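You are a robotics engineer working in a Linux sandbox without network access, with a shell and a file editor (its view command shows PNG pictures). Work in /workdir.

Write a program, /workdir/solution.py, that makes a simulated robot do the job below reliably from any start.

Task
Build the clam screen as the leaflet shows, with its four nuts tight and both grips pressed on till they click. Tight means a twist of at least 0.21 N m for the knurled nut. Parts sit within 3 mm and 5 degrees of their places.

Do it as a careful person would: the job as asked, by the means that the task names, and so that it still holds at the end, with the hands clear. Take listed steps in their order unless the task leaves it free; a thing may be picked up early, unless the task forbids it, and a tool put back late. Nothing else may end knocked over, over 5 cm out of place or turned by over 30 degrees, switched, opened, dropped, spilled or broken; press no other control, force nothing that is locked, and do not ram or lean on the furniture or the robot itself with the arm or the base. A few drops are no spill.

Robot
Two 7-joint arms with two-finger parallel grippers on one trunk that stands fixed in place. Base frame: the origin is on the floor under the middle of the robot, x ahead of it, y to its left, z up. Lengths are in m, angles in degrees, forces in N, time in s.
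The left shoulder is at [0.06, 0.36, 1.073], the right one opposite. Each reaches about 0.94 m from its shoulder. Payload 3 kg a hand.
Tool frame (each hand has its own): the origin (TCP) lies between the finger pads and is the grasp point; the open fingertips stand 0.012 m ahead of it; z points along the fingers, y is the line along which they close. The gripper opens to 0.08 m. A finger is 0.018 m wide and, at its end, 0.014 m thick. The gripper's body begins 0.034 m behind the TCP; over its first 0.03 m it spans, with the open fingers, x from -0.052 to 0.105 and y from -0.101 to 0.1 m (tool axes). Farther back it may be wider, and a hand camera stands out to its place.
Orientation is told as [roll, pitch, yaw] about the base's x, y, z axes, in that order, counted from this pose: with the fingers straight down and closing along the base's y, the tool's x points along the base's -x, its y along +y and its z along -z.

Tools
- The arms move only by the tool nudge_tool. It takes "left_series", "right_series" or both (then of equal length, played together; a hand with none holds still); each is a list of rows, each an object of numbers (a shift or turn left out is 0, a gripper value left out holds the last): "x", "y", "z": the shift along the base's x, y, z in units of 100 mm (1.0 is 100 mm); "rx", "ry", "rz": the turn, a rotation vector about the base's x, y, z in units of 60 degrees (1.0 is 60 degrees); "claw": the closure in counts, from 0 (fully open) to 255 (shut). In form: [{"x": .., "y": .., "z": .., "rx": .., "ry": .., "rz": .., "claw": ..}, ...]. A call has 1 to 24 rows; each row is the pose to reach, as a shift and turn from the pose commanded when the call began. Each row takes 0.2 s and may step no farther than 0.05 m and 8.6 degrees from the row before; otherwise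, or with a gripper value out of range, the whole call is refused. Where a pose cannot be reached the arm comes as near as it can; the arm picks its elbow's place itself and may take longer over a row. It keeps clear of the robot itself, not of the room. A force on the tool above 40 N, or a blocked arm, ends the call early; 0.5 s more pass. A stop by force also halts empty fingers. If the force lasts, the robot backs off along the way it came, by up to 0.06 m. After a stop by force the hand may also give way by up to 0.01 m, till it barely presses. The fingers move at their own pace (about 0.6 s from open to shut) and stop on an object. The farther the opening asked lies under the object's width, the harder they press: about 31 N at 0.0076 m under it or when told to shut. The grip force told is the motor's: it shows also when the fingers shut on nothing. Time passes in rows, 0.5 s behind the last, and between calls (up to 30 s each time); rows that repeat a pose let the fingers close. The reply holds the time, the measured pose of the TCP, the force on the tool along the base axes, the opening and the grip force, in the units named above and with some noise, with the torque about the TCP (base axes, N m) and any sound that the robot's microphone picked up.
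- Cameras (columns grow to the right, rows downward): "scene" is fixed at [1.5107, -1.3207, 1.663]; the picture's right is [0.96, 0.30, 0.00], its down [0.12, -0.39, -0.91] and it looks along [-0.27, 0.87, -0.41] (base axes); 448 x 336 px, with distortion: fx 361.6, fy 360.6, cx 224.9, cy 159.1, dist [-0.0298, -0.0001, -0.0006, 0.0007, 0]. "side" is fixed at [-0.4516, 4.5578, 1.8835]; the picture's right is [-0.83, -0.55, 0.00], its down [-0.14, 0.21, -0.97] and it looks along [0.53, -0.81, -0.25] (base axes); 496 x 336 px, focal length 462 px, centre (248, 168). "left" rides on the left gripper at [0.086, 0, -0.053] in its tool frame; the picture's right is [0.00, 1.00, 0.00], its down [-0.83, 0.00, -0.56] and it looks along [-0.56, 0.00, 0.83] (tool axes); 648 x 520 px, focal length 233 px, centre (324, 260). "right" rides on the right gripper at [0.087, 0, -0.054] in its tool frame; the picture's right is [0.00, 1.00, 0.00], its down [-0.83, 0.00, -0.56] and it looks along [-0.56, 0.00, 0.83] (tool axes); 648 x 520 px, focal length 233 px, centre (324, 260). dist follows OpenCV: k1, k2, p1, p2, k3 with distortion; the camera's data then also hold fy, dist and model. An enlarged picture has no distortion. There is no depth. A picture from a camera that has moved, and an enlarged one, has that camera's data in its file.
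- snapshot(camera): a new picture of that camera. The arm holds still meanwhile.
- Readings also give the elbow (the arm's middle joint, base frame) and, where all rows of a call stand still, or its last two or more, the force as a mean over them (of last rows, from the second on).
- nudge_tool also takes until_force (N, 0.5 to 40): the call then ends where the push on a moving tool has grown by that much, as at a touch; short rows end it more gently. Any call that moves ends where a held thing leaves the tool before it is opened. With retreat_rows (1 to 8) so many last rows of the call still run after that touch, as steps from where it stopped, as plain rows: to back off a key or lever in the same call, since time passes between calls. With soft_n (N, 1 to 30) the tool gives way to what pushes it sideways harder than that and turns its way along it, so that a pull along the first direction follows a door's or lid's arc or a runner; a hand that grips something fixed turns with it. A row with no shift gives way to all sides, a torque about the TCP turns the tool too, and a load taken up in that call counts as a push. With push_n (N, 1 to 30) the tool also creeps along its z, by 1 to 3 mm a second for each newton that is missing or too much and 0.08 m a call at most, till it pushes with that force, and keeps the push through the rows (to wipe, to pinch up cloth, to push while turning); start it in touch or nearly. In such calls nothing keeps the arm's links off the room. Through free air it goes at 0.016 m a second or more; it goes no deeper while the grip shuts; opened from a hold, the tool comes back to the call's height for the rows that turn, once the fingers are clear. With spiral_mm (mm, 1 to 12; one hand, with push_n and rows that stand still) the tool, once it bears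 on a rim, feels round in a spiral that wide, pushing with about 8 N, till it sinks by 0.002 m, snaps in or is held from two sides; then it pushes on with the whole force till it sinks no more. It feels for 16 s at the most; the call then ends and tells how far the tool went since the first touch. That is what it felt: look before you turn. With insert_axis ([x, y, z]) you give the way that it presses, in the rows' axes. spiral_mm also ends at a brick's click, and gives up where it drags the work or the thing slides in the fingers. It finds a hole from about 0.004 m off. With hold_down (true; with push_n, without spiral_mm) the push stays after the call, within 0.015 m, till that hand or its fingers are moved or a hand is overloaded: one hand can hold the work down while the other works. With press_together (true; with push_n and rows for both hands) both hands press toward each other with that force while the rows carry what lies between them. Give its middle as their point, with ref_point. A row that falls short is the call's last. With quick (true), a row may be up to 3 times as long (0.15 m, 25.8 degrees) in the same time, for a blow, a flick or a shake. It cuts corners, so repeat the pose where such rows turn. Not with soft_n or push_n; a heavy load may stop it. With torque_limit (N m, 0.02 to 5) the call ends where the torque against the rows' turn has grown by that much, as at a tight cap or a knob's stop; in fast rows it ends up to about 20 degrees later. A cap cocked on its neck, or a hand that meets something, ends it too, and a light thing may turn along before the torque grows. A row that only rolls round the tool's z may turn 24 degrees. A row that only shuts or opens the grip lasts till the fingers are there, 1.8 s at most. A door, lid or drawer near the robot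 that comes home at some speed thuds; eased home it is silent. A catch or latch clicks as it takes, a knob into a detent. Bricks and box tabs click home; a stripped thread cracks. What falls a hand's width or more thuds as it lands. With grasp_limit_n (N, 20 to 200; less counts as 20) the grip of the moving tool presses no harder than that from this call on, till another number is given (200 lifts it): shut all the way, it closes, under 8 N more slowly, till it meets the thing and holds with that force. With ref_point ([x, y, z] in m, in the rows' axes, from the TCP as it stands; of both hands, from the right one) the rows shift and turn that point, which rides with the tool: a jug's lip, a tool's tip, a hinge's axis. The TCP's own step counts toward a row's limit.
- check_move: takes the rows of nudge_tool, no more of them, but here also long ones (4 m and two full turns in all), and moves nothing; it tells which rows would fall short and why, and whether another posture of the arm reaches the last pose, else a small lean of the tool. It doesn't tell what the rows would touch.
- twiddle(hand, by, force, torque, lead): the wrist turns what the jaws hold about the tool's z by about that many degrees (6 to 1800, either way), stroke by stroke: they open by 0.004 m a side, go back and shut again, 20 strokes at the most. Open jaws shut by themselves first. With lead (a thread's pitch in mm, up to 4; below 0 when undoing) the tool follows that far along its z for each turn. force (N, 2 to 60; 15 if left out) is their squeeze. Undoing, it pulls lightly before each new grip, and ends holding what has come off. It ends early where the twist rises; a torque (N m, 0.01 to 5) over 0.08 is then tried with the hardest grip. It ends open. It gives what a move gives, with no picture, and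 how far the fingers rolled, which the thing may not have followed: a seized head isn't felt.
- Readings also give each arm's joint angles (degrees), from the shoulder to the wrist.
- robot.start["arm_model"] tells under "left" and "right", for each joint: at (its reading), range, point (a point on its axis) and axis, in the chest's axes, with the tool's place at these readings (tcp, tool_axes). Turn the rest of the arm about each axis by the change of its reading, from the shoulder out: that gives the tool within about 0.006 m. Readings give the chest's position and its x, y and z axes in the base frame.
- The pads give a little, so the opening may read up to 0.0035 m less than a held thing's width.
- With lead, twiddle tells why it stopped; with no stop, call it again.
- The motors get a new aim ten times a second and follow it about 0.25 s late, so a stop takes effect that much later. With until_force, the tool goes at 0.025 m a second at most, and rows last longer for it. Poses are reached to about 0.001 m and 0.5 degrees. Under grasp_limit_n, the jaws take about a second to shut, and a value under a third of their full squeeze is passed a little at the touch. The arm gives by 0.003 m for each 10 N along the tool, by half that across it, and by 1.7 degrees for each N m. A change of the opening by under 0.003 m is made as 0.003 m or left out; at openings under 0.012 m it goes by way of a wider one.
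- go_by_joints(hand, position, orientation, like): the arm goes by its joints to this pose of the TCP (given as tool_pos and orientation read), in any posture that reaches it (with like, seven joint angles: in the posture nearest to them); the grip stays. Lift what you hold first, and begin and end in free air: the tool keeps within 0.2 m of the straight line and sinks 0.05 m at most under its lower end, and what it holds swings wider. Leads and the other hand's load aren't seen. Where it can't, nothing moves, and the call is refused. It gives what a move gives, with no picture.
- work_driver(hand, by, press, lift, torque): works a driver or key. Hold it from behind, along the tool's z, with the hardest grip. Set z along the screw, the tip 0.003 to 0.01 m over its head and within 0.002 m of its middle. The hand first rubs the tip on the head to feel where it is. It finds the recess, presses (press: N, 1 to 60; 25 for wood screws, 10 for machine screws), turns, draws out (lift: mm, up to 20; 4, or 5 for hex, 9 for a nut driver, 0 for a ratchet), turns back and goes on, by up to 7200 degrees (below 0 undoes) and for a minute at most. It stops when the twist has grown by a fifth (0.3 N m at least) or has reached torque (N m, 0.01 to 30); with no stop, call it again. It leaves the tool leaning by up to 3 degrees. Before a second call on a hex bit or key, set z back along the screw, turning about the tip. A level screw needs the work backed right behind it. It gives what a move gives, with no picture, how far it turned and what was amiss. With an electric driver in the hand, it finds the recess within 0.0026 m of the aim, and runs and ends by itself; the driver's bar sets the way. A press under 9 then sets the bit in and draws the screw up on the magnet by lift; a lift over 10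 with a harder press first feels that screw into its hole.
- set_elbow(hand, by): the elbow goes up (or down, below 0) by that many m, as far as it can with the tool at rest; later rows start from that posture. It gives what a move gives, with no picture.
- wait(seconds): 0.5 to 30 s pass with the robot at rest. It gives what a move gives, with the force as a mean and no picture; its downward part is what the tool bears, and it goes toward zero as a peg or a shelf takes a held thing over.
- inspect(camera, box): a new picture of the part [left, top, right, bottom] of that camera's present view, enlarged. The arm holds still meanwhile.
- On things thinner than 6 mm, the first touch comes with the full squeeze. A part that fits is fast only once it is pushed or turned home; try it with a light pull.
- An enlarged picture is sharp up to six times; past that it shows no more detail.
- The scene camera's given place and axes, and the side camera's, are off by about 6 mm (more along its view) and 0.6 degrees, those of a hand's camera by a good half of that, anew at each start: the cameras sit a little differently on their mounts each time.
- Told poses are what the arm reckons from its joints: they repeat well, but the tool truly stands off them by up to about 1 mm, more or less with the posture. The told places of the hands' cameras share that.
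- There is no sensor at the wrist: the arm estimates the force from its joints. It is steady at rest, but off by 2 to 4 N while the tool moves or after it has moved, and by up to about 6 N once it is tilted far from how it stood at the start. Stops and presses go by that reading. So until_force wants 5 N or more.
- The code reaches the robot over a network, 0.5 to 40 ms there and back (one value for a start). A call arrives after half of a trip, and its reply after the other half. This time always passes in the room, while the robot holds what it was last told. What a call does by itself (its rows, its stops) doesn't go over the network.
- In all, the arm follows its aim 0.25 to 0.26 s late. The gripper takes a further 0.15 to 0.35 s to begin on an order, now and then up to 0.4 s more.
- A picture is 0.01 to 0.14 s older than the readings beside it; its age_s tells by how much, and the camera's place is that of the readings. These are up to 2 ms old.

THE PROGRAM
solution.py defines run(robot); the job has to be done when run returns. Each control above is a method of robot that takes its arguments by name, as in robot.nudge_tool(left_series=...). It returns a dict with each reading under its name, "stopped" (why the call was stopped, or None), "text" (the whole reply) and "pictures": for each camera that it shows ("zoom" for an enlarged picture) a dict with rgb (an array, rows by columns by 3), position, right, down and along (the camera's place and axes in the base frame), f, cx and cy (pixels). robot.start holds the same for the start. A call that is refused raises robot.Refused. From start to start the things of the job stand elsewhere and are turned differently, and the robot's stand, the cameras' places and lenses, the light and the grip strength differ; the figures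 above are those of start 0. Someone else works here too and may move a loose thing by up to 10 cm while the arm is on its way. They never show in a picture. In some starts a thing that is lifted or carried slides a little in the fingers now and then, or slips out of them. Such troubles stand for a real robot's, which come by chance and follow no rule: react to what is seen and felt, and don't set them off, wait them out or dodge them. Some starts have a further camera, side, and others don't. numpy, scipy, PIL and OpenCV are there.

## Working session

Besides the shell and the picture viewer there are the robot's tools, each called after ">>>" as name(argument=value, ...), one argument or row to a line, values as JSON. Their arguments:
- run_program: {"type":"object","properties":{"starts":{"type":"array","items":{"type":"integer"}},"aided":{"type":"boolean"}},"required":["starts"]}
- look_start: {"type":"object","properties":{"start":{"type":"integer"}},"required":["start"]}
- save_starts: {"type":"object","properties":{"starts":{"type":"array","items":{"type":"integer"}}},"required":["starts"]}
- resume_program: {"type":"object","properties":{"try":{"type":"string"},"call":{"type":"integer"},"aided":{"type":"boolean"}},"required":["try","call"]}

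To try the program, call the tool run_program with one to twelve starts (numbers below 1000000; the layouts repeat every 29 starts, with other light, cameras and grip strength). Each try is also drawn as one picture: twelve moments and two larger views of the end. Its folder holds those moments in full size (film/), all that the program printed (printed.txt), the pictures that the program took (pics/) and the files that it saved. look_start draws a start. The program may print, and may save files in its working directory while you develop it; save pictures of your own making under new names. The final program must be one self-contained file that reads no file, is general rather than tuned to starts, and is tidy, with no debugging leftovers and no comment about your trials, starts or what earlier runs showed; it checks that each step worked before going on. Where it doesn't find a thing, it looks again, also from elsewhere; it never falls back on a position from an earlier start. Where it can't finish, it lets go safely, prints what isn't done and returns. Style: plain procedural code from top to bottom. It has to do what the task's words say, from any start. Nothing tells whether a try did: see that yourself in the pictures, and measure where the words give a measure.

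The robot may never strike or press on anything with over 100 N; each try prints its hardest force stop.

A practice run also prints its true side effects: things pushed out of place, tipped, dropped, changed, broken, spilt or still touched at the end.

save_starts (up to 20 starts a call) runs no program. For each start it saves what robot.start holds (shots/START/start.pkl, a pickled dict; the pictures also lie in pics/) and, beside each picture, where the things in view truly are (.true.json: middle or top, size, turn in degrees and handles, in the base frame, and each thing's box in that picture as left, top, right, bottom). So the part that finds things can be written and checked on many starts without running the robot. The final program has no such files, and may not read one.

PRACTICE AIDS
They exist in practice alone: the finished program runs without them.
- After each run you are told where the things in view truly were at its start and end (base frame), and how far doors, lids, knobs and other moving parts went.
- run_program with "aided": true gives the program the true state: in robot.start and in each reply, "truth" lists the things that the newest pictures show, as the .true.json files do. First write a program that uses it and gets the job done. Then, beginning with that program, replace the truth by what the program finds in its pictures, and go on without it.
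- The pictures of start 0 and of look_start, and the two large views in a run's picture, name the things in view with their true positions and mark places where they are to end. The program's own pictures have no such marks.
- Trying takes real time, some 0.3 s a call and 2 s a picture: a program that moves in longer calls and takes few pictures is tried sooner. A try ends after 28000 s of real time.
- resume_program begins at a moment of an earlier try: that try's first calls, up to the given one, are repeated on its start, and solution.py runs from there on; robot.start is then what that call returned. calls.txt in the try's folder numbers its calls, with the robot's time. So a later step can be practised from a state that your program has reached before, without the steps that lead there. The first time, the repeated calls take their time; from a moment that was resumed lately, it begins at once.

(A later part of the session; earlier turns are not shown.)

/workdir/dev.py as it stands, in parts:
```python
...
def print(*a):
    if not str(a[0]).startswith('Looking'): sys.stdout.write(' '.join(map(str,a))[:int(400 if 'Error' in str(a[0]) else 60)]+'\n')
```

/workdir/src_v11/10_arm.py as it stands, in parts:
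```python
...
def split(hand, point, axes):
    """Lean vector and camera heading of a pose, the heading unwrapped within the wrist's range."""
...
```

>>> run_program(
  starts=[725,756,787,818,849,880,911,942,973,1004,1035,1066],
)

```text
start 725: the program ran to its end; ended at 1503 s after 600 calls; force stops 0; side effects: cs nut1 on the floor; picture: runs/057_start725/film.png
truly, at the start (base frame, m): screen frame middle [0.874, -0.042, 0.749], turned 100.0 degrees; notched strip middle [0.786, 0.16, 0.74], turned -1.0 degrees; clamp strip middle [0.787, 0.214, 0.736], turned -1.0 degrees; notched strip middle [0.787, 0.268, 0.74], turned -1.0 degrees; clamp strip middle [0.78, 0.438, 0.724], turned -151.0 degrees; screen bar middle [0.65, -0.438, 0.738], turned 19.0 degrees; screen bar middle [0.691, -0.424, 0.738], turned 19.0 degrees; screen bar middle [0.732, -0.411, 0.738], turned 19.0 degrees; screen bar middle [0.773, -0.397, 0.738], turned 19.0 degrees; screen bar middle [0.814, -0.383, 0.738], turned 19.0 degrees; screen bar middle [0.854, -0.37, 0.738], turned 19.0 degrees; screen bar middle [0.896, -0.356, 0.738], turned -161.0 degrees; hand grip middle [0.683, 0.015, 0.732], turned 91.0 degrees; hand grip middle [0.581, -0.054, 0.732], turned 36.0 degrees; knurled nut middle [0.593, 0.175, 0.729], turned -103.0 degrees; knurled nut middle [0.621, 0.025, 0.729], turned -101.0 degrees
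truly, at the end (base frame, m): screen frame middle [0.674, -0.021, 0.749], turned 90.0 degrees; notched strip middle [0.589, -0.02, 0.748], turned 90.0 degrees; clamp strip middle [0.759, -0.021, 0.76], turned -90.0 degrees; notched strip middle [0.76, -0.021, 0.748], turned -90.0 degrees; clamp strip middle [0.589, -0.02, 0.76], turned 90.0 degrees; screen bar middle [0.675, -0.053, 0.752], turned -90.0 degrees; screen bar middle [0.674, -0.119, 0.752], turned -90.0 degrees; screen bar middle [0.674, -0.086, 0.752], turned 90.0 degrees; screen bar middle [0.674, -0.02, 0.752], turned 90.0 degrees; screen bar middle [0.674, 0.013, 0.752], turned 90.0 degrees; screen bar middle [0.674, 0.045, 0.752], turned 90.0 degrees; screen bar middle [0.674, 0.079, 0.752], turned -90.0 degrees; hand grip middle [0.677, 0.474, 0.732], turned 95.0 degrees; hand grip middle [0.729, -0.584, 0.732], turned 45.0 degrees; knurled nut middle [0.759, 0.114, 0.774], turned -154.0 degrees; knurled nut middle [0.759, -0.156, 0.774], turned -114.0 degrees
Looking again: stopped in row 9 (left hand): the held thing left the tool
Looking again: a nut is not in sight
Looking again: a nut is not in sight
Looking again: a nut is not in sight
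Looking again: a nut is not in sight
Looking again: a nut is not in sight
Looking again: a nut is not in sight
Not in place or not fast: nut, grip, grip.

start 756: the program ran to its end; ended at 1761 s after 686 calls; force stops 0; side effects: none; picture: runs/057_start756/film.png
truly, at the start (base frame, m): screen frame middle [0.776, 0.0, 0.749], turned 92.0 degrees; notched strip middle [0.743, 0.445, 0.728], turned 2.0 degrees; clamp strip middle [0.747, 0.266, 0.736], turned 9.0 degrees; notched strip middle [0.739, 0.32, 0.74], turned 9.0 degrees; clamp strip middle [0.731, 0.373, 0.736], turned 9.0 degrees; screen bar middle [0.651, -0.288, 0.738], turned -6.0 degrees; screen bar middle [0.693, -0.292, 0.738], turned -6.0 degrees; screen bar middle [0.736, -0.296, 0.738], turned -6.0 degrees; screen bar middle [0.779, -0.3, 0.738], turned -6.0 degrees; screen bar middle [0.822, -0.304, 0.738], turned -6.0 degrees; screen bar middle [0.865, -0.308, 0.738], turned -6.0 degrees; screen bar middle [0.909, -0.313, 0.738], turned 174.0 degrees; hand grip middle [0.604, 0.03, 0.732], turned 154.0 degrees; hand grip middle [0.591, -0.104, 0.732], turned 93.0 degrees; knurled nut middle [0.572, -0.195, 0.729], turned 60.0 degrees; knurled nut middle [0.639, -0.034, 0.729], turned 101.0 degrees
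truly, at the end (base frame, m): screen frame middle [0.661, 0.0, 0.749], turned 91.0 degrees; notched strip middle [0.575, -0.001, 0.748], turned -89.0 degrees; clamp strip middle [0.575, -0.002, 0.76], turned -89.0 degrees; notched strip middle [0.745, 0.002, 0.748], turned -89.0 degrees; clamp strip middle [0.746, 0.002, 0.76], turned -89.0 degrees; screen bar middle [0.662, -0.032, 0.752], turned -89.0 degrees; screen bar middle [0.663, -0.098, 0.752], turned -89.0 degrees; screen bar middle [0.662, -0.065, 0.752], turned -89.0 degrees; screen bar middle [0.66, 0.001, 0.752], turned -89.0 degrees; screen bar middle [0.659, 0.034, 0.752], turned -89.0 degrees; screen bar middle [0.659, 0.067, 0.752], turned -89.0 degrees; screen bar middle [0.657, 0.099, 0.752], turned 91.0 degrees; hand grip middle [0.657, 0.138, 0.77], turned 104.0 degrees; hand grip middle [0.664, -0.138, 0.77], turned -96.0 degrees; knurled nut middle [0.749, -0.132, 0.774], turned -88.0 degrees; knurled nut middle [0.572, 0.133, 0.774], turned -128.0 degrees
The screen is built.

start 787: the program ran to its end; ended at 1848 s after 698 calls; force stops 0; side effects: none; picture: runs/057_start787/film.png
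truly, at the start (base frame, m): screen frame middle [0.805, -0.177, 0.749], turned 10.0 degrees; notched strip middle [0.835, 0.139, 0.74], turned -4.0 degrees; clamp strip middle [0.838, 0.192, 0.736], turned -4.0 degrees; notched strip middle [0.842, 0.246, 0.74], turned -4.0 degrees; clamp strip middle [0.808, 0.36, 0.732], turned -159.0 degrees; screen bar middle [0.677, -0.418, 0.738], turned -6.0 degrees; screen bar middle [0.719, -0.423, 0.738], turned -6.0 degrees; screen bar middle [0.762, -0.428, 0.738], turned -6.0 degrees; screen bar middle [0.805, -0.433, 0.738], turned -6.0 degrees; screen bar middle [0.848, -0.438, 0.738], turned -6.0 degrees; screen bar middle [0.89, -0.442, 0.738], turned -6.0 degrees; screen bar middle [0.934, -0.447, 0.738], turned 174.0 degrees; hand grip middle [0.596, -0.15, 0.732], turned 62.0 degrees; hand grip middle [0.623, 0.049, 0.732], turned -19.0 degrees; knurled nut middle [0.596, -0.283, 0.729], turned 119.0 degrees; knurled nut middle [0.65, 0.108, 0.729], turned 12.0 degrees
truly, at the end (base frame, m): screen frame middle [0.676, -0.04, 0.749], turned 92.0 degrees; notched strip middle [0.592, -0.044, 0.748], turned 92.0 degrees; clamp strip middle [0.592, -0.043, 0.76], turned -88.0 degrees; notched strip middle [0.762, -0.037, 0.748], turned -88.0 degrees; clamp strip middle [0.761, -0.037, 0.76], turned 92.0 degrees; screen bar middle [0.678, -0.074, 0.752], turned -88.0 degrees; screen bar middle [0.68, -0.14, 0.752], turned -88.0 degrees; screen bar middle [0.679, -0.106, 0.752], turned 92.0 degrees; screen bar middle [0.677, -0.041, 0.752], turned -88.0 degrees; screen bar middle [0.676, -0.008, 0.752], turned -88.0 degrees; screen bar middle [0.674, 0.026, 0.752], turned -88.0 degrees; screen bar middle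 [0.673, 0.058, 0.752], turned 92.0 degrees; hand grip middle [0.681, -0.178, 0.77], turned -104.0 degrees; hand grip middle [0.671, 0.098, 0.77], turned 88.0 degrees; knurled nut middle [0.766, -0.172, 0.774], turned -128.0 degrees; knurled nut middle [0.756, 0.098, 0.774], turned 11.0 degrees
The screen is built.

start 818: the program ran to its end; ended at 1933 s after 750 calls; force stops 0; side effects: none; picture: runs/057_start818/film.png
truly, at the start (base frame, m): screen frame middle [0.779, 0.083, 0.749], turned -87.0 degrees; notched strip middle [0.739, 0.298, 0.74], turned 10.0 degrees; clamp strip middle [0.73, 0.351, 0.736], turned 10.0 degrees; notched strip middle [0.72, 0.405, 0.74], turned 10.0 degrees; clamp strip middle [0.711, 0.458, 0.736], turned 10.0 degrees; screen bar middle [0.578, -0.286, 0.738], turned -5.0 degrees; screen bar middle [0.621, -0.29, 0.738], turned -5.0 degrees; screen bar middle [0.664, -0.294, 0.738], turned -5.0 degrees; screen bar middle [0.707, -0.298, 0.738], turned -5.0 degrees; screen bar middle [0.75, -0.302, 0.738], turned -5.0 degrees; screen bar middle [0.792, -0.306, 0.738], turned -5.0 degrees; screen bar middle [0.837, -0.311, 0.738], turned 175.0 degrees; hand grip middle [0.567, 0.065, 0.732], turned -162.0 degrees; hand grip middle [0.92, -0.234, 0.732], turned -168.0 degrees; knurled nut middle [0.676, -0.109, 0.729], turned 95.0 degrees; knurled nut middle [0.892, -0.126, 0.729], turned 86.0 degrees
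truly, at the end (base frame, m): screen frame middle [0.666, 0.031, 0.749], turned -86.0 degrees; notched strip middle [0.582, 0.026, 0.748], turned -86.0 degrees; clamp strip middle [0.582, 0.026, 0.76], turned -86.0 degrees; notched strip middle [0.752, 0.036, 0.748], turned -86.0 degrees; clamp strip middle [0.752, 0.036, 0.76], turned -86.0 degrees; screen bar middle [0.667, 0.031, 0.752], turned -86.0 degrees; screen bar middle [0.674, -0.067, 0.752], turned -87.0 degrees; screen bar middle [0.672, -0.034, 0.752], turned -87.0 degrees; screen bar middle [0.669, -0.002, 0.752], turned 93.0 degrees; screen bar middle [0.665, 0.065, 0.752], turned -87.0 degrees; screen bar middle [0.664, 0.097, 0.752], turned 93.0 degrees; screen bar middle [0.662, 0.13, 0.752], turned 94.0 degrees; hand grip middle [0.658, 0.169, 0.77], turned 24.0 degrees; hand grip middle [0.675, -0.106, 0.77], turned -100.0 degrees; knurled nut middle [0.76, -0.098, 0.774], turned 175.0 degrees; knurled nut middle [0.59, -0.109, 0.774], turned 21.0 degrees
Looking again: stopped in row 4 (left hand): the held thing left the tool
Looking again: stopped in row 3 (right hand): the held thing left the tool
The screen is built.

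start 849: the program ran to its end; ended at 1890 s after 718 calls; force stops 0; side effects: none; picture: runs/057_start849/film.png
truly, at the start (base frame, m): screen frame middle [0.779, 0.0, 0.749], turned -89.0 degrees; notched strip middle [0.738, 0.203, 0.74], turned 7.0 degrees; clamp strip middle [0.772, 0.266, 0.736], turned 3.0 degrees; notched strip middle [0.733, 0.443, 0.728], turned -5.0 degrees; clamp strip middle [0.866, 0.32, 0.736], turned 179.0 degrees; screen bar middle [0.677, -0.318, 0.738], turned 1.0 degrees; screen bar middle [0.72, -0.317, 0.738], turned 1.0 degrees; screen bar middle [0.763, -0.316, 0.738], turned 1.0 degrees; screen bar middle [0.806, -0.315, 0.738], turned 1.0 degrees; screen bar middle [0.849, -0.315, 0.738], turned 1.0 degrees; screen bar middle [0.892, -0.314, 0.738], turned 1.0 degrees; screen bar middle [0.936, -0.313, 0.738], turned -179.0 degrees; hand grip middle [0.536, -0.092, 0.732], turned -39.0 degrees; hand grip middle [0.581, -0.006, 0.732], turned -90.0 degrees; knurled nut middle [0.627, -0.037, 0.729], turned -1.0 degrees; knurled nut middle [0.611, 0.061, 0.729], turned 93.0 degrees
truly, at the end (base frame, m): screen frame middle [0.655, -0.029, 0.749], turned -82.0 degrees; notched strip middle [0.74, -0.017, 0.748], turned -81.0 degrees; clamp strip middle [0.739, -0.017, 0.76], turned -81.0 degrees; notched strip middle [0.571, -0.042, 0.748], turned -82.0 degrees; clamp strip middle [0.571, -0.042, 0.76], turned 98.0 degrees; screen bar middle [0.646, 0.036, 0.752], turned 98.0 degrees; screen bar middle [0.67, -0.127, 0.752], turned -82.0 degrees; screen bar middle [0.665, -0.094, 0.752], turned -82.0 degrees; screen bar middle [0.66, -0.062, 0.752], turned -82.0 degrees; screen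 bar middle [0.656, -0.029, 0.752], turned -82.0 degrees; screen bar middle [0.651, 0.004, 0.752], turned -82.0 degrees; screen bar middle [0.641, 0.069, 0.752], turned 98.0 degrees; hand grip middle [0.676, -0.166, 0.77], turned -54.0 degrees; hand grip middle [0.635, 0.107, 0.77], turned 89.0 degrees; knurled nut middle [0.759, -0.15, 0.774], turned 10.0 degrees; knurled nut middle [0.551, 0.092, 0.774], turned -136.0 degrees
Looking again: stopped in row 6 (left hand): the held thing left the tool
The screen is built.

start 880: the program ran to its end; ended at 1893 s after 747 calls; force stops 0; side effects: none; picture: runs/057_start880/film.png
truly, at the start (base frame, m): screen frame middle [0.787, -0.007, 0.749], turned -90.0 degrees; notched strip middle [0.798, 0.244, 0.74], turned 0.0 degrees; clamp strip middle [0.799, 0.298, 0.736], turned 0.0 degrees; notched strip middle [0.799, 0.352, 0.74], turned 0.0 degrees; clamp strip middle [0.749, 0.414, 0.734], turned 175.0 degrees; screen bar middle [0.655, -0.398, 0.738], turned 18.0 degrees; screen bar middle [0.696, -0.385, 0.738], turned 18.0 degrees; screen bar middle [0.737, -0.372, 0.738], turned 18.0 degrees; screen bar middle [0.778, -0.359, 0.738], turned 18.0 degrees; screen bar middle [0.819, -0.345, 0.738], turned 18.0 degrees; screen bar middle [0.86, -0.332, 0.738], turned 18.0 degrees; screen bar middle [0.902, -0.319, 0.738], turned -162.0 degrees; hand grip middle [0.731, 0.174, 0.732], turned 176.0 degrees; hand grip middle [0.617, -0.01, 0.732], turned -91.0 degrees; knurled nut middle [0.655, 0.16, 0.729], turned 23.0 degrees; knurled nut middle [0.555, -0.063, 0.729], turned 133.0 degrees
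truly, at the end (base frame, m): screen frame middle [0.644, -0.019, 0.749], turned -90.0 degrees; notched strip middle [0.559, -0.019, 0.748], turned -90.0 degrees; clamp strip middle [0.729, -0.018, 0.76], turned -90.0 degrees; notched strip middle [0.73, -0.018, 0.748], turned -90.0 degrees; clamp strip middle [0.559, -0.019, 0.76], turned -90.0 degrees; screen bar middle [0.645, -0.051, 0.752], turned -90.0 degrees; screen bar middle [0.646, -0.117, 0.752], turned -89.0 degrees; screen bar middle [0.645, -0.085, 0.752], turned -89.0 degrees; screen bar middle [0.645, -0.018, 0.752], turned 90.0 degrees; screen bar middle [0.644, 0.015, 0.752], turned 90.0 degrees; screen bar middle [0.644, 0.048, 0.752], turned -90.0 degrees; screen bar middle [0.644, 0.081, 0.752], turned -90.0 degrees; hand grip middle [0.645, -0.157, 0.77], turned -76.0 degrees; hand grip middle [0.643, 0.119, 0.77], turned 118.0 degrees; knurled nut middle [0.728, 0.116, 0.774], turned 1.0 degrees; knurled nut middle [0.56, -0.155, 0.774], turned -73.0 degrees
Looking again: stopped in row 4 (right hand): the held thing left the tool
Looking again: a grip does not go into its seat
The screen is built.

start 911: the program ran to its end; ended at 2847 s after 894 calls; force stops 0; side effects: none; picture: runs/057_start911/film.png
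truly, at the start (base frame, m): screen frame middle [0.775, -0.081, 0.749], turned -86.0 degrees; notched strip middle [0.739, 0.133, 0.74], turned -7.0 degrees; clamp strip middle [0.745, 0.186, 0.736], turned -7.0 degrees; notched strip middle [0.752, 0.24, 0.74], turned -7.0 degrees; clamp strip middle [0.706, 0.373, 0.727], turned 143.0 degrees; screen bar middle [0.599, -0.429, 0.738], turned 3.0 degrees; screen bar middle [0.642, -0.427, 0.738], turned 3.0 degrees; screen bar middle [0.685, -0.425, 0.738], turned 3.0 degrees; screen bar middle [0.728, -0.422, 0.738], turned 3.0 degrees; screen bar middle [0.771, -0.42, 0.738], turned 3.0 degrees; screen bar middle [0.814, -0.418, 0.738], turned 3.0 degrees; screen bar middle [0.858, -0.416, 0.738], turned -177.0 degrees; hand grip middle [0.552, 0.074, 0.732], turned -72.0 degrees; hand grip middle [0.564, -0.016, 0.732], turned -155.0 degrees; knurled nut middle [0.63, -0.242, 0.729], turned 133.0 degrees; knurled nut middle [0.622, 0.064, 0.729], turned 67.0 degrees
truly, at the end (base frame, m): screen frame middle [0.628, -0.061, 0.749], turned -88.0 degrees; notched strip middle [0.542, -0.064, 0.748], turned 92.0 degrees; clamp strip middle [0.543, -0.064, 0.762], turned -88.0 degrees; notched strip middle [0.714, -0.057, 0.748], turned -88.0 degrees; clamp strip middle [0.714, -0.057, 0.76], turned 92.0 degrees; screen bar middle [0.628, -0.061, 0.752], turned 92.0 degrees; screen bar middle [0.63, -0.159, 0.752], turned -88.0 degrees; screen bar middle [0.629, -0.126, 0.752], turned -88.0 degrees; screen bar middle [0.628, -0.093, 0.752], turned -88.0 degrees; screen bar middle [0.625, -0.028, 0.752], turned -88.0 degrees; screen bar middle [0.627, 0.005, 0.752], turned -88.0 degrees; screen bar middle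 [0.623, 0.039, 0.751], turned -88.0 degrees; hand grip middle [0.623, 0.077, 0.77], turned 63.0 degrees; hand grip middle [0.633, -0.199, 0.77], turned 128.0 degrees; knurled nut middle [0.548, -0.199, 0.777], turned 42.0 degrees; knurled nut middle [0.708, 0.078, 0.774], turned 17.0 degrees
Looking again: the fingers do not find the nut
Looking again: a nut does not go into its seat
Looking again: a nut does not get tight
Looking again: a grip does not go into its seat
Looking again: stopped in row 4 (right hand): the held thing left the tool
The screen is built.

start 942: the program ran to its end; ended at 1765 s after 671 calls; force stops 0; side effects: none; picture: runs/057_start942/film.png
truly, at the start (base frame, m): screen frame middle [0.775, -0.024, 0.749], turned -90.0 degrees; notched strip middle [0.743, 0.163, 0.74], turned -1.0 degrees; clamp strip middle [0.744, 0.217, 0.736], turned -1.0 degrees; notched strip middle [0.745, 0.271, 0.74], turned -1.0 degrees; clamp strip middle [0.717, 0.41, 0.724], turned -167.0 degrees; screen bar middle [0.659, -0.383, 0.738], turned 2.0 degrees; screen bar middle [0.702, -0.381, 0.738], turned 2.0 degrees; screen bar middle [0.745, -0.38, 0.738], turned 2.0 degrees; screen bar middle [0.788, -0.378, 0.738], turned 2.0 degrees; screen bar middle [0.831, -0.376, 0.738], turned 2.0 degrees; screen bar middle [0.874, -0.374, 0.738], turned 2.0 degrees; screen bar middle [0.918, -0.372, 0.738], turned -178.0 degrees; hand grip middle [0.624, -0.039, 0.732], turned -70.0 degrees; hand grip middle [0.579, -0.29, 0.732], turned 30.0 degrees; knurled nut middle [0.58, 0.029, 0.729], turned 22.0 degrees; knurled nut middle [0.561, 0.111, 0.729], turned 127.0 degrees
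truly, at the end (base frame, m): screen frame middle [0.64, -0.03, 0.749], turned -90.0 degrees; notched strip middle [0.555, -0.031, 0.748], turned 91.0 degrees; clamp strip middle [0.726, -0.03, 0.76], turned -90.0 degrees; notched strip middle [0.726, -0.029, 0.748], turned -90.0 degrees; clamp strip middle [0.555, -0.031, 0.76], turned 90.0 degrees; screen bar middle [0.641, -0.063, 0.752], turned -89.0 degrees; screen bar middle [0.642, -0.129, 0.752], turned -89.0 degrees; screen bar middle [0.641, -0.096, 0.752], turned -89.0 degrees; screen bar middle [0.64, -0.031, 0.752], turned -89.0 degrees; screen bar middle [0.64, 0.003, 0.752], turned -89.0 degrees; screen bar middle [0.639, 0.036, 0.752], turned 91.0 degrees; screen bar middle [0.638, 0.069, 0.752], turned -89.0 degrees; hand grip middle [0.639, 0.108, 0.77], turned 79.0 degrees; hand grip middle [0.641, -0.168, 0.77], turned -89.0 degrees; knurled nut middle [0.554, 0.105, 0.774], turned -159.0 degrees; knurled nut middle [0.724, 0.105, 0.774], turned -110.0 degrees
The screen is built.

start 973: the program ran to its end; ended at 1918 s after 718 calls; force stops 0; side effects: none; picture: runs/057_start973/film.png
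truly, at the start (base frame, m): screen frame middle [0.79, 0.005, 0.749], turned -94.0 degrees; notched strip middle [0.7, 0.214, 0.74], turned -1.0 degrees; clamp strip middle [0.692, 0.494, 0.724], turned -170.0 degrees; notched strip middle [0.68, 0.295, 0.74], turned -14.0 degrees; clamp strip middle [0.703, 0.376, 0.736], turned -1.0 degrees; screen bar middle [0.618, -0.277, 0.738], turned -6.0 degrees; screen bar middle [0.661, -0.282, 0.738], turned -6.0 degrees; screen bar middle [0.704, -0.286, 0.738], turned -6.0 degrees; screen bar middle [0.747, -0.291, 0.738], turned -6.0 degrees; screen bar middle [0.789, -0.295, 0.738], turned -6.0 degrees; screen bar middle [0.832, -0.3, 0.738], turned -6.0 degrees; screen bar middle [0.876, -0.304, 0.738], turned 174.0 degrees; hand grip middle [0.545, -0.135, 0.732], turned 78.0 degrees; hand grip middle [0.614, -0.126, 0.732], turned -19.0 degrees; knurled nut middle [0.621, 0.125, 0.729], turned -178.0 degrees; knurled nut middle [0.635, -0.052, 0.729], turned -179.0 degrees
truly, at the end (base frame, m): screen frame middle [0.652, 0.019, 0.749], turned -94.0 degrees; notched strip middle [0.567, 0.026, 0.748], turned -94.0 degrees; clamp strip middle [0.567, 0.026, 0.76], turned 86.0 degrees; notched strip middle [0.736, 0.013, 0.748], turned -94.0 degrees; clamp strip middle [0.736, 0.013, 0.76], turned -94.0 degrees; screen bar middle [0.652, 0.019, 0.752], turned -94.0 degrees; screen bar middle [0.645, -0.079, 0.752], turned -94.0 degrees; screen bar middle [0.648, -0.047, 0.752], turned 86.0 degrees; screen bar middle [0.649, -0.014, 0.752], turned -94.0 degrees; screen bar middle [0.654, 0.052, 0.752], turned 86.0 degrees; screen bar middle [0.656, 0.085, 0.752], turned -94.0 degrees; screen bar middle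 [0.659, 0.118, 0.752], turned 86.0 degrees; hand grip middle [0.642, -0.118, 0.77], turned -93.0 degrees; hand grip middle [0.661, 0.157, 0.77], turned 55.0 degrees; knurled nut middle [0.746, 0.148, 0.774], turned -171.0 degrees; knurled nut middle [0.558, -0.11, 0.774], turned 144.0 degrees
Looking again: the fingers do not find the nut
Looking again: stopped in row 4 (left hand): the held thing left the tool
The screen is built.

start 1004: the program ran to its end; ended at 2006 s after 806 calls; force stops 0; side effects: none; picture: runs/057_start1004/film.png
truly, at the start (base frame, m): screen frame middle [0.794, -0.07, 0.749], turned -100.0 degrees; notched strip middle [0.714, 0.17, 0.74], turned 3.0 degrees; clamp strip middle [0.712, 0.224, 0.736], turned 3.0 degrees; notched strip middle [0.727, 0.404, 0.728], turned 3.0 degrees; clamp strip middle [0.707, 0.332, 0.736], turned 3.0 degrees; screen bar middle [0.566, -0.381, 0.738], turned -1.0 degrees; screen bar middle [0.609, -0.382, 0.738], turned -1.0 degrees; screen bar middle [0.652, -0.382, 0.738], turned -1.0 degrees; screen bar middle [0.695, -0.383, 0.738], turned -1.0 degrees; screen bar middle [0.738, -0.384, 0.738], turned -1.0 degrees; screen bar middle [0.781, -0.384, 0.738], turned -1.0 degrees; screen bar middle [0.825, -0.385, 0.738], turned 179.0 degrees; hand grip middle [0.625, -0.227, 0.732], turned -176.0 degrees; hand grip middle [0.544, -0.027, 0.732], turned 162.0 degrees; knurled nut middle [0.581, 0.042, 0.729], turned 75.0 degrees; knurled nut middle [0.608, -0.128, 0.729], turned -102.0 degrees
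truly, at the end (base frame, m): screen frame middle [0.647, -0.03, 0.749], turned -87.0 degrees; notched strip middle [0.562, -0.035, 0.748], turned -87.0 degrees; clamp strip middle [0.562, -0.033, 0.76], turned -87.0 degrees; notched strip middle [0.733, -0.027, 0.748], turned -87.0 degrees; clamp strip middle [0.733, -0.026, 0.76], turned -87.0 degrees; screen bar middle [0.649, -0.031, 0.752], turned -87.0 degrees; screen bar middle [0.653, -0.13, 0.752], turned -87.0 degrees; screen bar middle [0.651, -0.097, 0.752], turned 93.0 degrees; screen bar middle [0.65, -0.063, 0.752], turned -87.0 degrees; screen bar middle [0.647, 0.002, 0.752], turned -87.0 degrees; screen bar middle [0.645, 0.035, 0.752], turned -88.0 degrees; screen bar middle [0.643, 0.068, 0.752], turned -88.0 degrees; hand grip middle [0.653, -0.168, 0.77], turned -101.0 degrees; hand grip middle [0.641, 0.108, 0.77], turned 81.0 degrees; knurled nut middle [0.726, 0.109, 0.774], turned 51.0 degrees; knurled nut middle [0.568, -0.169, 0.774], turned -146.0 degrees
Looking again: the fingers do not find the nut
The screen is built.

start 1035: the program ran to its end; ended at 1744 s after 681 calls; force stops 0; side effects: none; picture: runs/057_start1035/film.png
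truly, at the start (base frame, m): screen frame middle [0.772, -0.068, 0.749], turned -89.0 degrees; notched strip middle [0.812, 0.165, 0.74], turned 5.0 degrees; clamp strip middle [0.807, 0.219, 0.736], turned 5.0 degrees; notched strip middle [0.802, 0.273, 0.74], turned 5.0 degrees; clamp strip middle [0.771, 0.384, 0.731], turned -26.0 degrees; screen bar middle [0.583, -0.473, 0.738], turned 7.0 degrees; screen bar middle [0.626, -0.468, 0.738], turned 7.0 degrees; screen bar middle [0.669, -0.463, 0.738], turned 7.0 degrees; screen bar middle [0.711, -0.457, 0.738], turned 7.0 degrees; screen bar middle [0.754, -0.452, 0.738], turned 7.0 degrees; screen bar middle [0.797, -0.447, 0.738], turned 7.0 degrees; screen bar middle [0.841, -0.441, 0.738], turned -173.0 degrees; hand grip middle [0.58, 0.162, 0.732], turned 25.0 degrees; hand grip middle [0.53, -0.257, 0.732], turned -19.0 degrees; knurled nut middle [0.603, -0.174, 0.729], turned -91.0 degrees; knurled nut middle [0.566, -0.025, 0.729], turned -16.0 degrees
truly, at the end (base frame, m): screen frame middle [0.631, -0.051, 0.749], turned -88.0 degrees; notched strip middle [0.546, -0.054, 0.748], turned -88.0 degrees; clamp strip middle [0.545, -0.053, 0.76], turned -88.0 degrees; notched strip middle [0.716, -0.048, 0.748], turned -88.0 degrees; clamp strip middle [0.716, -0.047, 0.76], turned -88.0 degrees; screen bar middle [0.632, -0.051, 0.752], turned -88.0 degrees; screen bar middle [0.635, -0.15, 0.752], turned -88.0 degrees; screen bar middle [0.635, -0.117, 0.752], turned -88.0 degrees; screen bar middle [0.633, -0.084, 0.752], turned -88.0 degrees; screen bar middle [0.631, -0.018, 0.752], turned -88.0 degrees; screen bar middle [0.63, 0.015, 0.752], turned 92.0 degrees; screen bar middle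 [0.629, 0.048, 0.752], turned 92.0 degrees; hand grip middle [0.626, 0.087, 0.77], turned 106.0 degrees; hand grip middle [0.635, -0.188, 0.77], turned -99.0 degrees; knurled nut middle [0.55, -0.188, 0.774], turned -78.0 degrees; knurled nut middle [0.542, 0.082, 0.774], turned 157.0 degrees
The screen is built.

start 1066: the program ran to its end; ended at 1690 s after 647 calls; force stops 0; side effects: none; picture: runs/057_start1066/film.png
truly, at the start (base frame, m): screen frame middle [0.795, -0.08, 0.749], turned -99.0 degrees; notched strip middle [0.73, 0.129, 0.74], turned 0.0 degrees; clamp strip middle [0.781, 0.187, 0.733], turned 175.0 degrees; notched strip middle [0.732, 0.342, 0.728], turned 176.0 degrees; clamp strip middle [0.789, 0.26, 0.733], turned -3.0 degrees; screen bar middle [0.619, -0.45, 0.738], turned 2.0 degrees; screen bar middle [0.662, -0.448, 0.738], turned 2.0 degrees; screen bar middle [0.705, -0.446, 0.738], turned 2.0 degrees; screen bar middle [0.748, -0.445, 0.738], turned 2.0 degrees; screen bar middle [0.791, -0.443, 0.738], turned 2.0 degrees; screen bar middle [0.834, -0.441, 0.738], turned 2.0 degrees; screen bar middle [0.878, -0.439, 0.738], turned -178.0 degrees; hand grip middle [0.621, 0.01, 0.732], turned -140.0 degrees; hand grip middle [0.688, -0.278, 0.732], turned 150.0 degrees; knurled nut middle [0.622, -0.052, 0.729], turned -117.0 degrees; knurled nut middle [0.586, -0.278, 0.729], turned -137.0 degrees
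truly, at the end (base frame, m): screen frame middle [0.628, -0.063, 0.749], turned -89.0 degrees; notched strip middle [0.543, -0.066, 0.748], turned 92.0 degrees; clamp strip middle [0.713, -0.062, 0.76], turned 91.0 degrees; notched strip middle [0.714, -0.061, 0.748], turned 92.0 degrees; clamp strip middle [0.543, -0.065, 0.76], turned 91.0 degrees; screen bar middle [0.629, -0.096, 0.752], turned -88.0 degrees; screen bar middle [0.631, -0.162, 0.752], turned -88.0 degrees; screen bar middle [0.63, -0.129, 0.752], turned -88.0 degrees; screen bar middle [0.628, -0.063, 0.752], turned -88.0 degrees; screen bar middle [0.627, -0.03, 0.752], turned -88.0 degrees; screen bar middle [0.625, 0.003, 0.752], turned 92.0 degrees; screen bar middle [0.625, 0.036, 0.752], turned 92.0 degrees; hand grip middle [0.625, 0.075, 0.77], turned 81.0 degrees; hand grip middle [0.631, -0.201, 0.77], turned -89.0 degrees; knurled nut middle [0.54, 0.07, 0.774], turned 20.0 degrees; knurled nut middle [0.716, -0.196, 0.774], turned 58.0 degrees
The screen is built.
```

```bash
cd /workdir && ls runs/057_start911 runs/057_start911/film && ls runs/057_start911/pics | wc -l && ls runs/057_start911/pics | tail -8; cat runs/057_start911/printed.txt; python3 -c "
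import cv2;print(cv2.imread('runs/057_start911/film.png').shape)"; grep -c twiddle runs/057_start911/calls.txt; grep twiddle runs/057_start911/calls.txt | tr '\n' ';'
```

```text
runs/057_start911:
calls.txt
film
film.png
pics
printed.txt
solution.py

runs/057_start911/film:
00_0s.png
01_52s.png
02_116s.png
03_215s.png
04_343s.png
05_527s.png
06_849s.png
07_1079s.png
08_1364s.png
09_1893s.png
10_2405s.png
11_2847s.png
348
939_right.json
939_right.png
941_right.json
941_right.png
953_right.json
953_right.png
955_right.json
955_right.png
Looking again: the fingers do not find the nut
Looking again: a nut does not go into its seat
Looking again: a nut does not get tight
Looking again: a grip does not go into its seat
Looking again: stopped in row 4 (right hand): the held thing left the tool
The screen is built.
(1000, 1280, 3)
23
409 781.7 s twiddle;412 849.5 s twiddle;415 866.6 s twiddle;465 1011.8 s twiddle;468 1078.9 s twiddle;471 1106.9 s twiddle;542 1295.0 s twiddle;545 1361.1 s twiddle;548 1378.6 s twiddle;654 1626.5 s twiddle;657 1693.6 s twiddle;660 1760.5 s twiddle;663 1826.8 s twiddle;666 1893.3 s twiddle;669 1959.5 s twiddle;672 2026.2 s twiddle;698 2139.0 s twiddle;701 2205.3 s twiddle;704 2271.4 s twiddle;707 2338.5 s twiddle;710 2405.3 s twiddle;713 2475.2 s twiddle;716 2531.9 s twiddle;
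```

View /workdir/runs/057_start911/film.png

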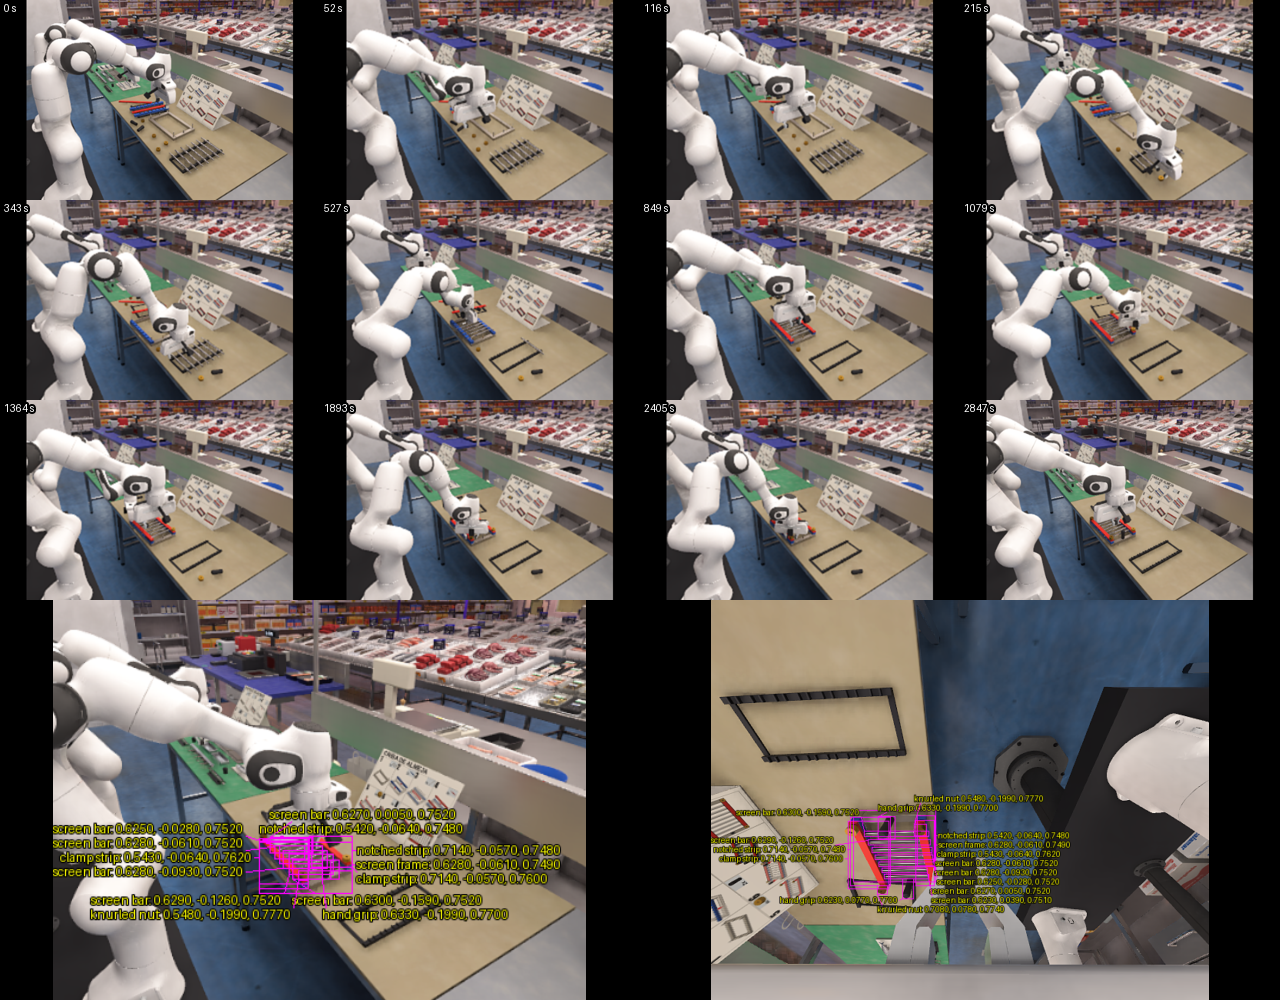

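```bash
cd /workdir && ls runs/057_start911/pics/*.png | sed 's/.*\///; s/.png//' | tail -75 | tr '\n' ' '; echo; cat runs/057_start911/pics/955_right.json | head -c 700; echo; sed -n '520,660p' runs/057_start911/calls.txt | grep -v nudge | tr '\n' ';'
```

```text
419_left 421_left 430_left 432_left 434_left 436_left 438_left 446_left 448_left 497_right 499_right 505_right 507_right 557_left 559_left 569_right 571_right 574_left 576_left 579_left 581_left 587_left 589_left 637_right 639_right 647_right 649_right 657_right 659_right 667_right 669_right 686_left 688_left 691_right 693_right 695_right 697_right 703_right 705_right 744_right 746_right 749_left 751_left 755_right 757_right 815_left 817_left 824_left 826_left 833_left 835_left 844_left 846_left 863_right 866_right 869_left 871_left 875_right 877_right 887_left 889_left 892_right 894_right 897_left 899_left 906_left 908_left 919_left 921_left 930_right 932_right 939_right 941_right 953_right 955_right 
{"position": [0.7084, -0.2409, 0.9184], "right": [-0.4872, -0.8733, -0.0071], "down": [-0.7216, 0.3979, 0.5666], "along": [-0.492, 0.2812, -0.8239], "f": 233.0, "cx": 324.0, "cy": 260.0, "age_s": 0.112}
520 1192.7 s snapshot;522 1195.1 s snapshot;524 1204.3 s snapshot;526 1205.6 s snapshot;532 1217.0 s snapshot;534 1218.3 s snapshot;542 1295.0 s twiddle;545 1361.1 s twiddle;548 1378.6 s twiddle;580 1433.3 s snapshot;582 1434.5 s snapshot;589 1449.1 s snapshot;591 1450.5 s snapshot;599 1463.2 s snapshot;601 1464.3 s snapshot;609 1477.1 s snapshot;611 1478.2 s snapshot;617 1490.3 s wait;627 1513.1 s snapshot;629 1515.6 s snapshot;632 1523.1 s snapshot;634 1525.4 s snapshot;636 1533.7 s snapshot;638 1534.8 s snapshot;644 1546.2 s snapshot;646 1547.5 s snapshot;654 1626.5 s twiddle;657 1693.6 s twiddle;660 1760.5 s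 twiddle;
```

```bash
cd /workdir && python3 - <<'E'
import cv2,numpy as np
n=['438_left','557_left','637_right','649_right','695_right','705_right','757_right','875_right','955_right']
ims=[]
for k in n:
    im=cv2.imread('runs/057_start911/pics/%s.png'%k)[:460]; im=cv2.resize(im,(520,369),interpolation=cv2.INTER_AREA); cv2.putText(im,k,(5,18),0,0.6,(0,255,255),2); ims.append(im)
cv2.imwrite('v/a.png',np.vstack([np.hstack(ims[i:i+3]) for i in (0,3,6)]))
E
```

```text
(no output)
```

View /workdir/v/a.png

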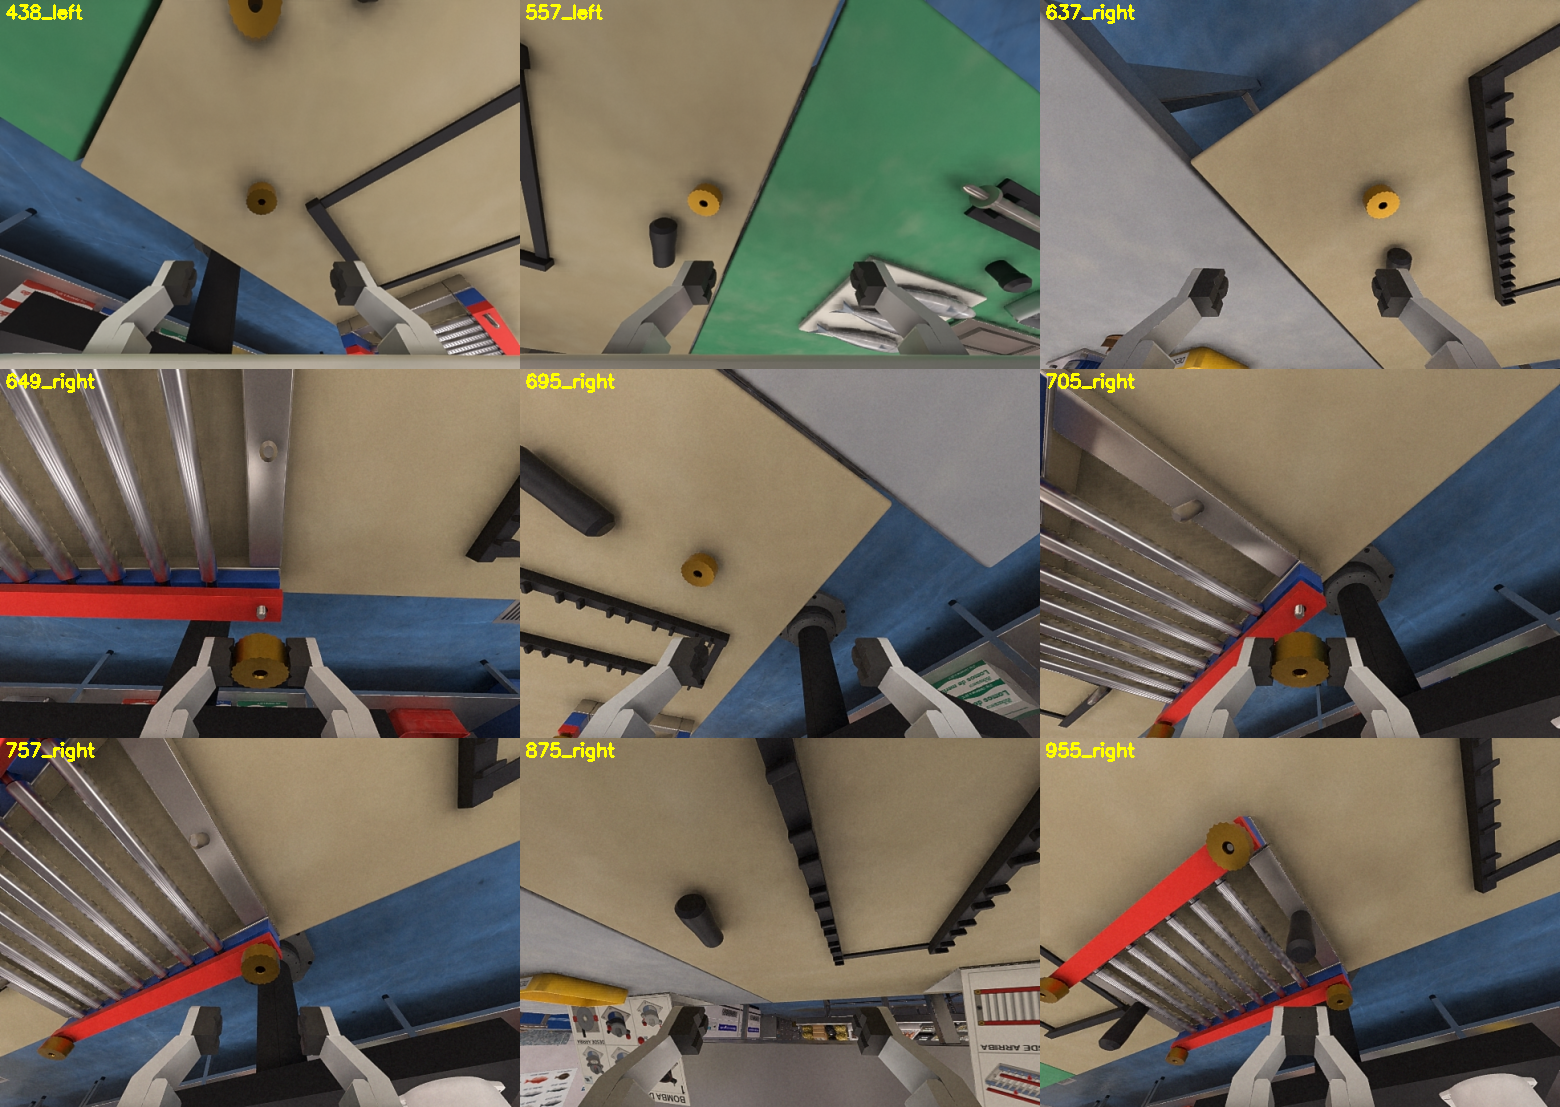

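```bash
cd /workdir && python3 - <<'E'
import cv2,numpy as np
n=['409_left','411_left','419_left','421_left','430_left','432_left','587_left','589_left','647_right']
import glob
print([f.split('/')[-1][:-4] for f in sorted(glob.glob('runs/057_start911/pics/[34]*.png'))][-40:])
ims=[]
for k in n:
    im=cv2.imread('runs/057_start911/pics/%s.png'%k)
    if im is None: im=np.zeros((460,648,3),np.uint8)
    im=cv2.resize(im[:460],(520,369),interpolation=cv2.INTER_AREA); cv2.putText(im,k,(5,18),0,0.6,(0,255,255),2); ims.append(im)
cv2.imwrite('v/a.png',np.vstack([np.hstack(ims[i:i+3]) for i in (0,3,6)]))
E
sed -n '340,412p' runs/057_start911/calls.txt | grep -v nudge | tr '\n' ';'; sed -n '540,582p' runs/057_start911/calls.txt | awk '{printf "%s:%s ",$1,$2}'
```

```text
['300_right', '307_right', '309_right', '317_right', '319_right', '322_right', '329_right', '331_right', '340_right', '343_right', '345_right', '352_right', '354_right', '363_right', '367_left', '369_left', '371_left', '378_left', '380_left', '389_left', '391_left', '393_left', '396_left', '399_left', '401_left', '407_left', '409_left', '419_left', '421_left', '430_left', '432_left', '434_left', '436_left', '438_left', '446_left', '448_left', '497_right', '499_right']
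345 612.1 s snapshot;347 616.1 s snapshot;349 617.4 s snapshot;351 620.5 s snapshot;354 625.9 s snapshot;356 627.2 s snapshot;362 637.5 s snapshot;364 638.8 s snapshot;373 658.1 s snapshot;375 659.4 s snapshot;384 678.0 s snapshot;386 681.5 s snapshot;388 682.8 s snapshot;390 686.9 s snapshot;392 688.2 s snapshot;399 701.4 s snapshot;401 702.8 s snapshot;409 781.7 s twiddle;412 849.5 s twiddle;540:1229.2 541:1230.1 542:1295.0 543:1296.5 544:1297.4 545:1361.1 546:1362.6 547:1363.5 548:1378.6 549:1382.5 550:1384.2 551:1385.9 552:1387.7 553:1389.6 554:1391.3 555:1393.0 556:1394.7 557:1396.6 558:1398.3 559:1400.0 560:1401.7 561:1403.6 562:1405.5 563:1407.2 564:1408.9 565:1410.8 566:1412.5 567:1413.3 568:1415.0 569:1416.0 570:1417.7 571:1418.5 572:1420.2 573:1421.1 574:1422.8 575:1423.6 576:1425.3 577:1426.6 578:1429.6 579:1433.3 580:1433.3 581:1434.5 582:1434.5 [ WARN:0@0.022] global loadsave.cpp:275 findDecoder imread_('runs/057_start911/pics/411_left.png'): can't open/read file: check file path/integrity
```

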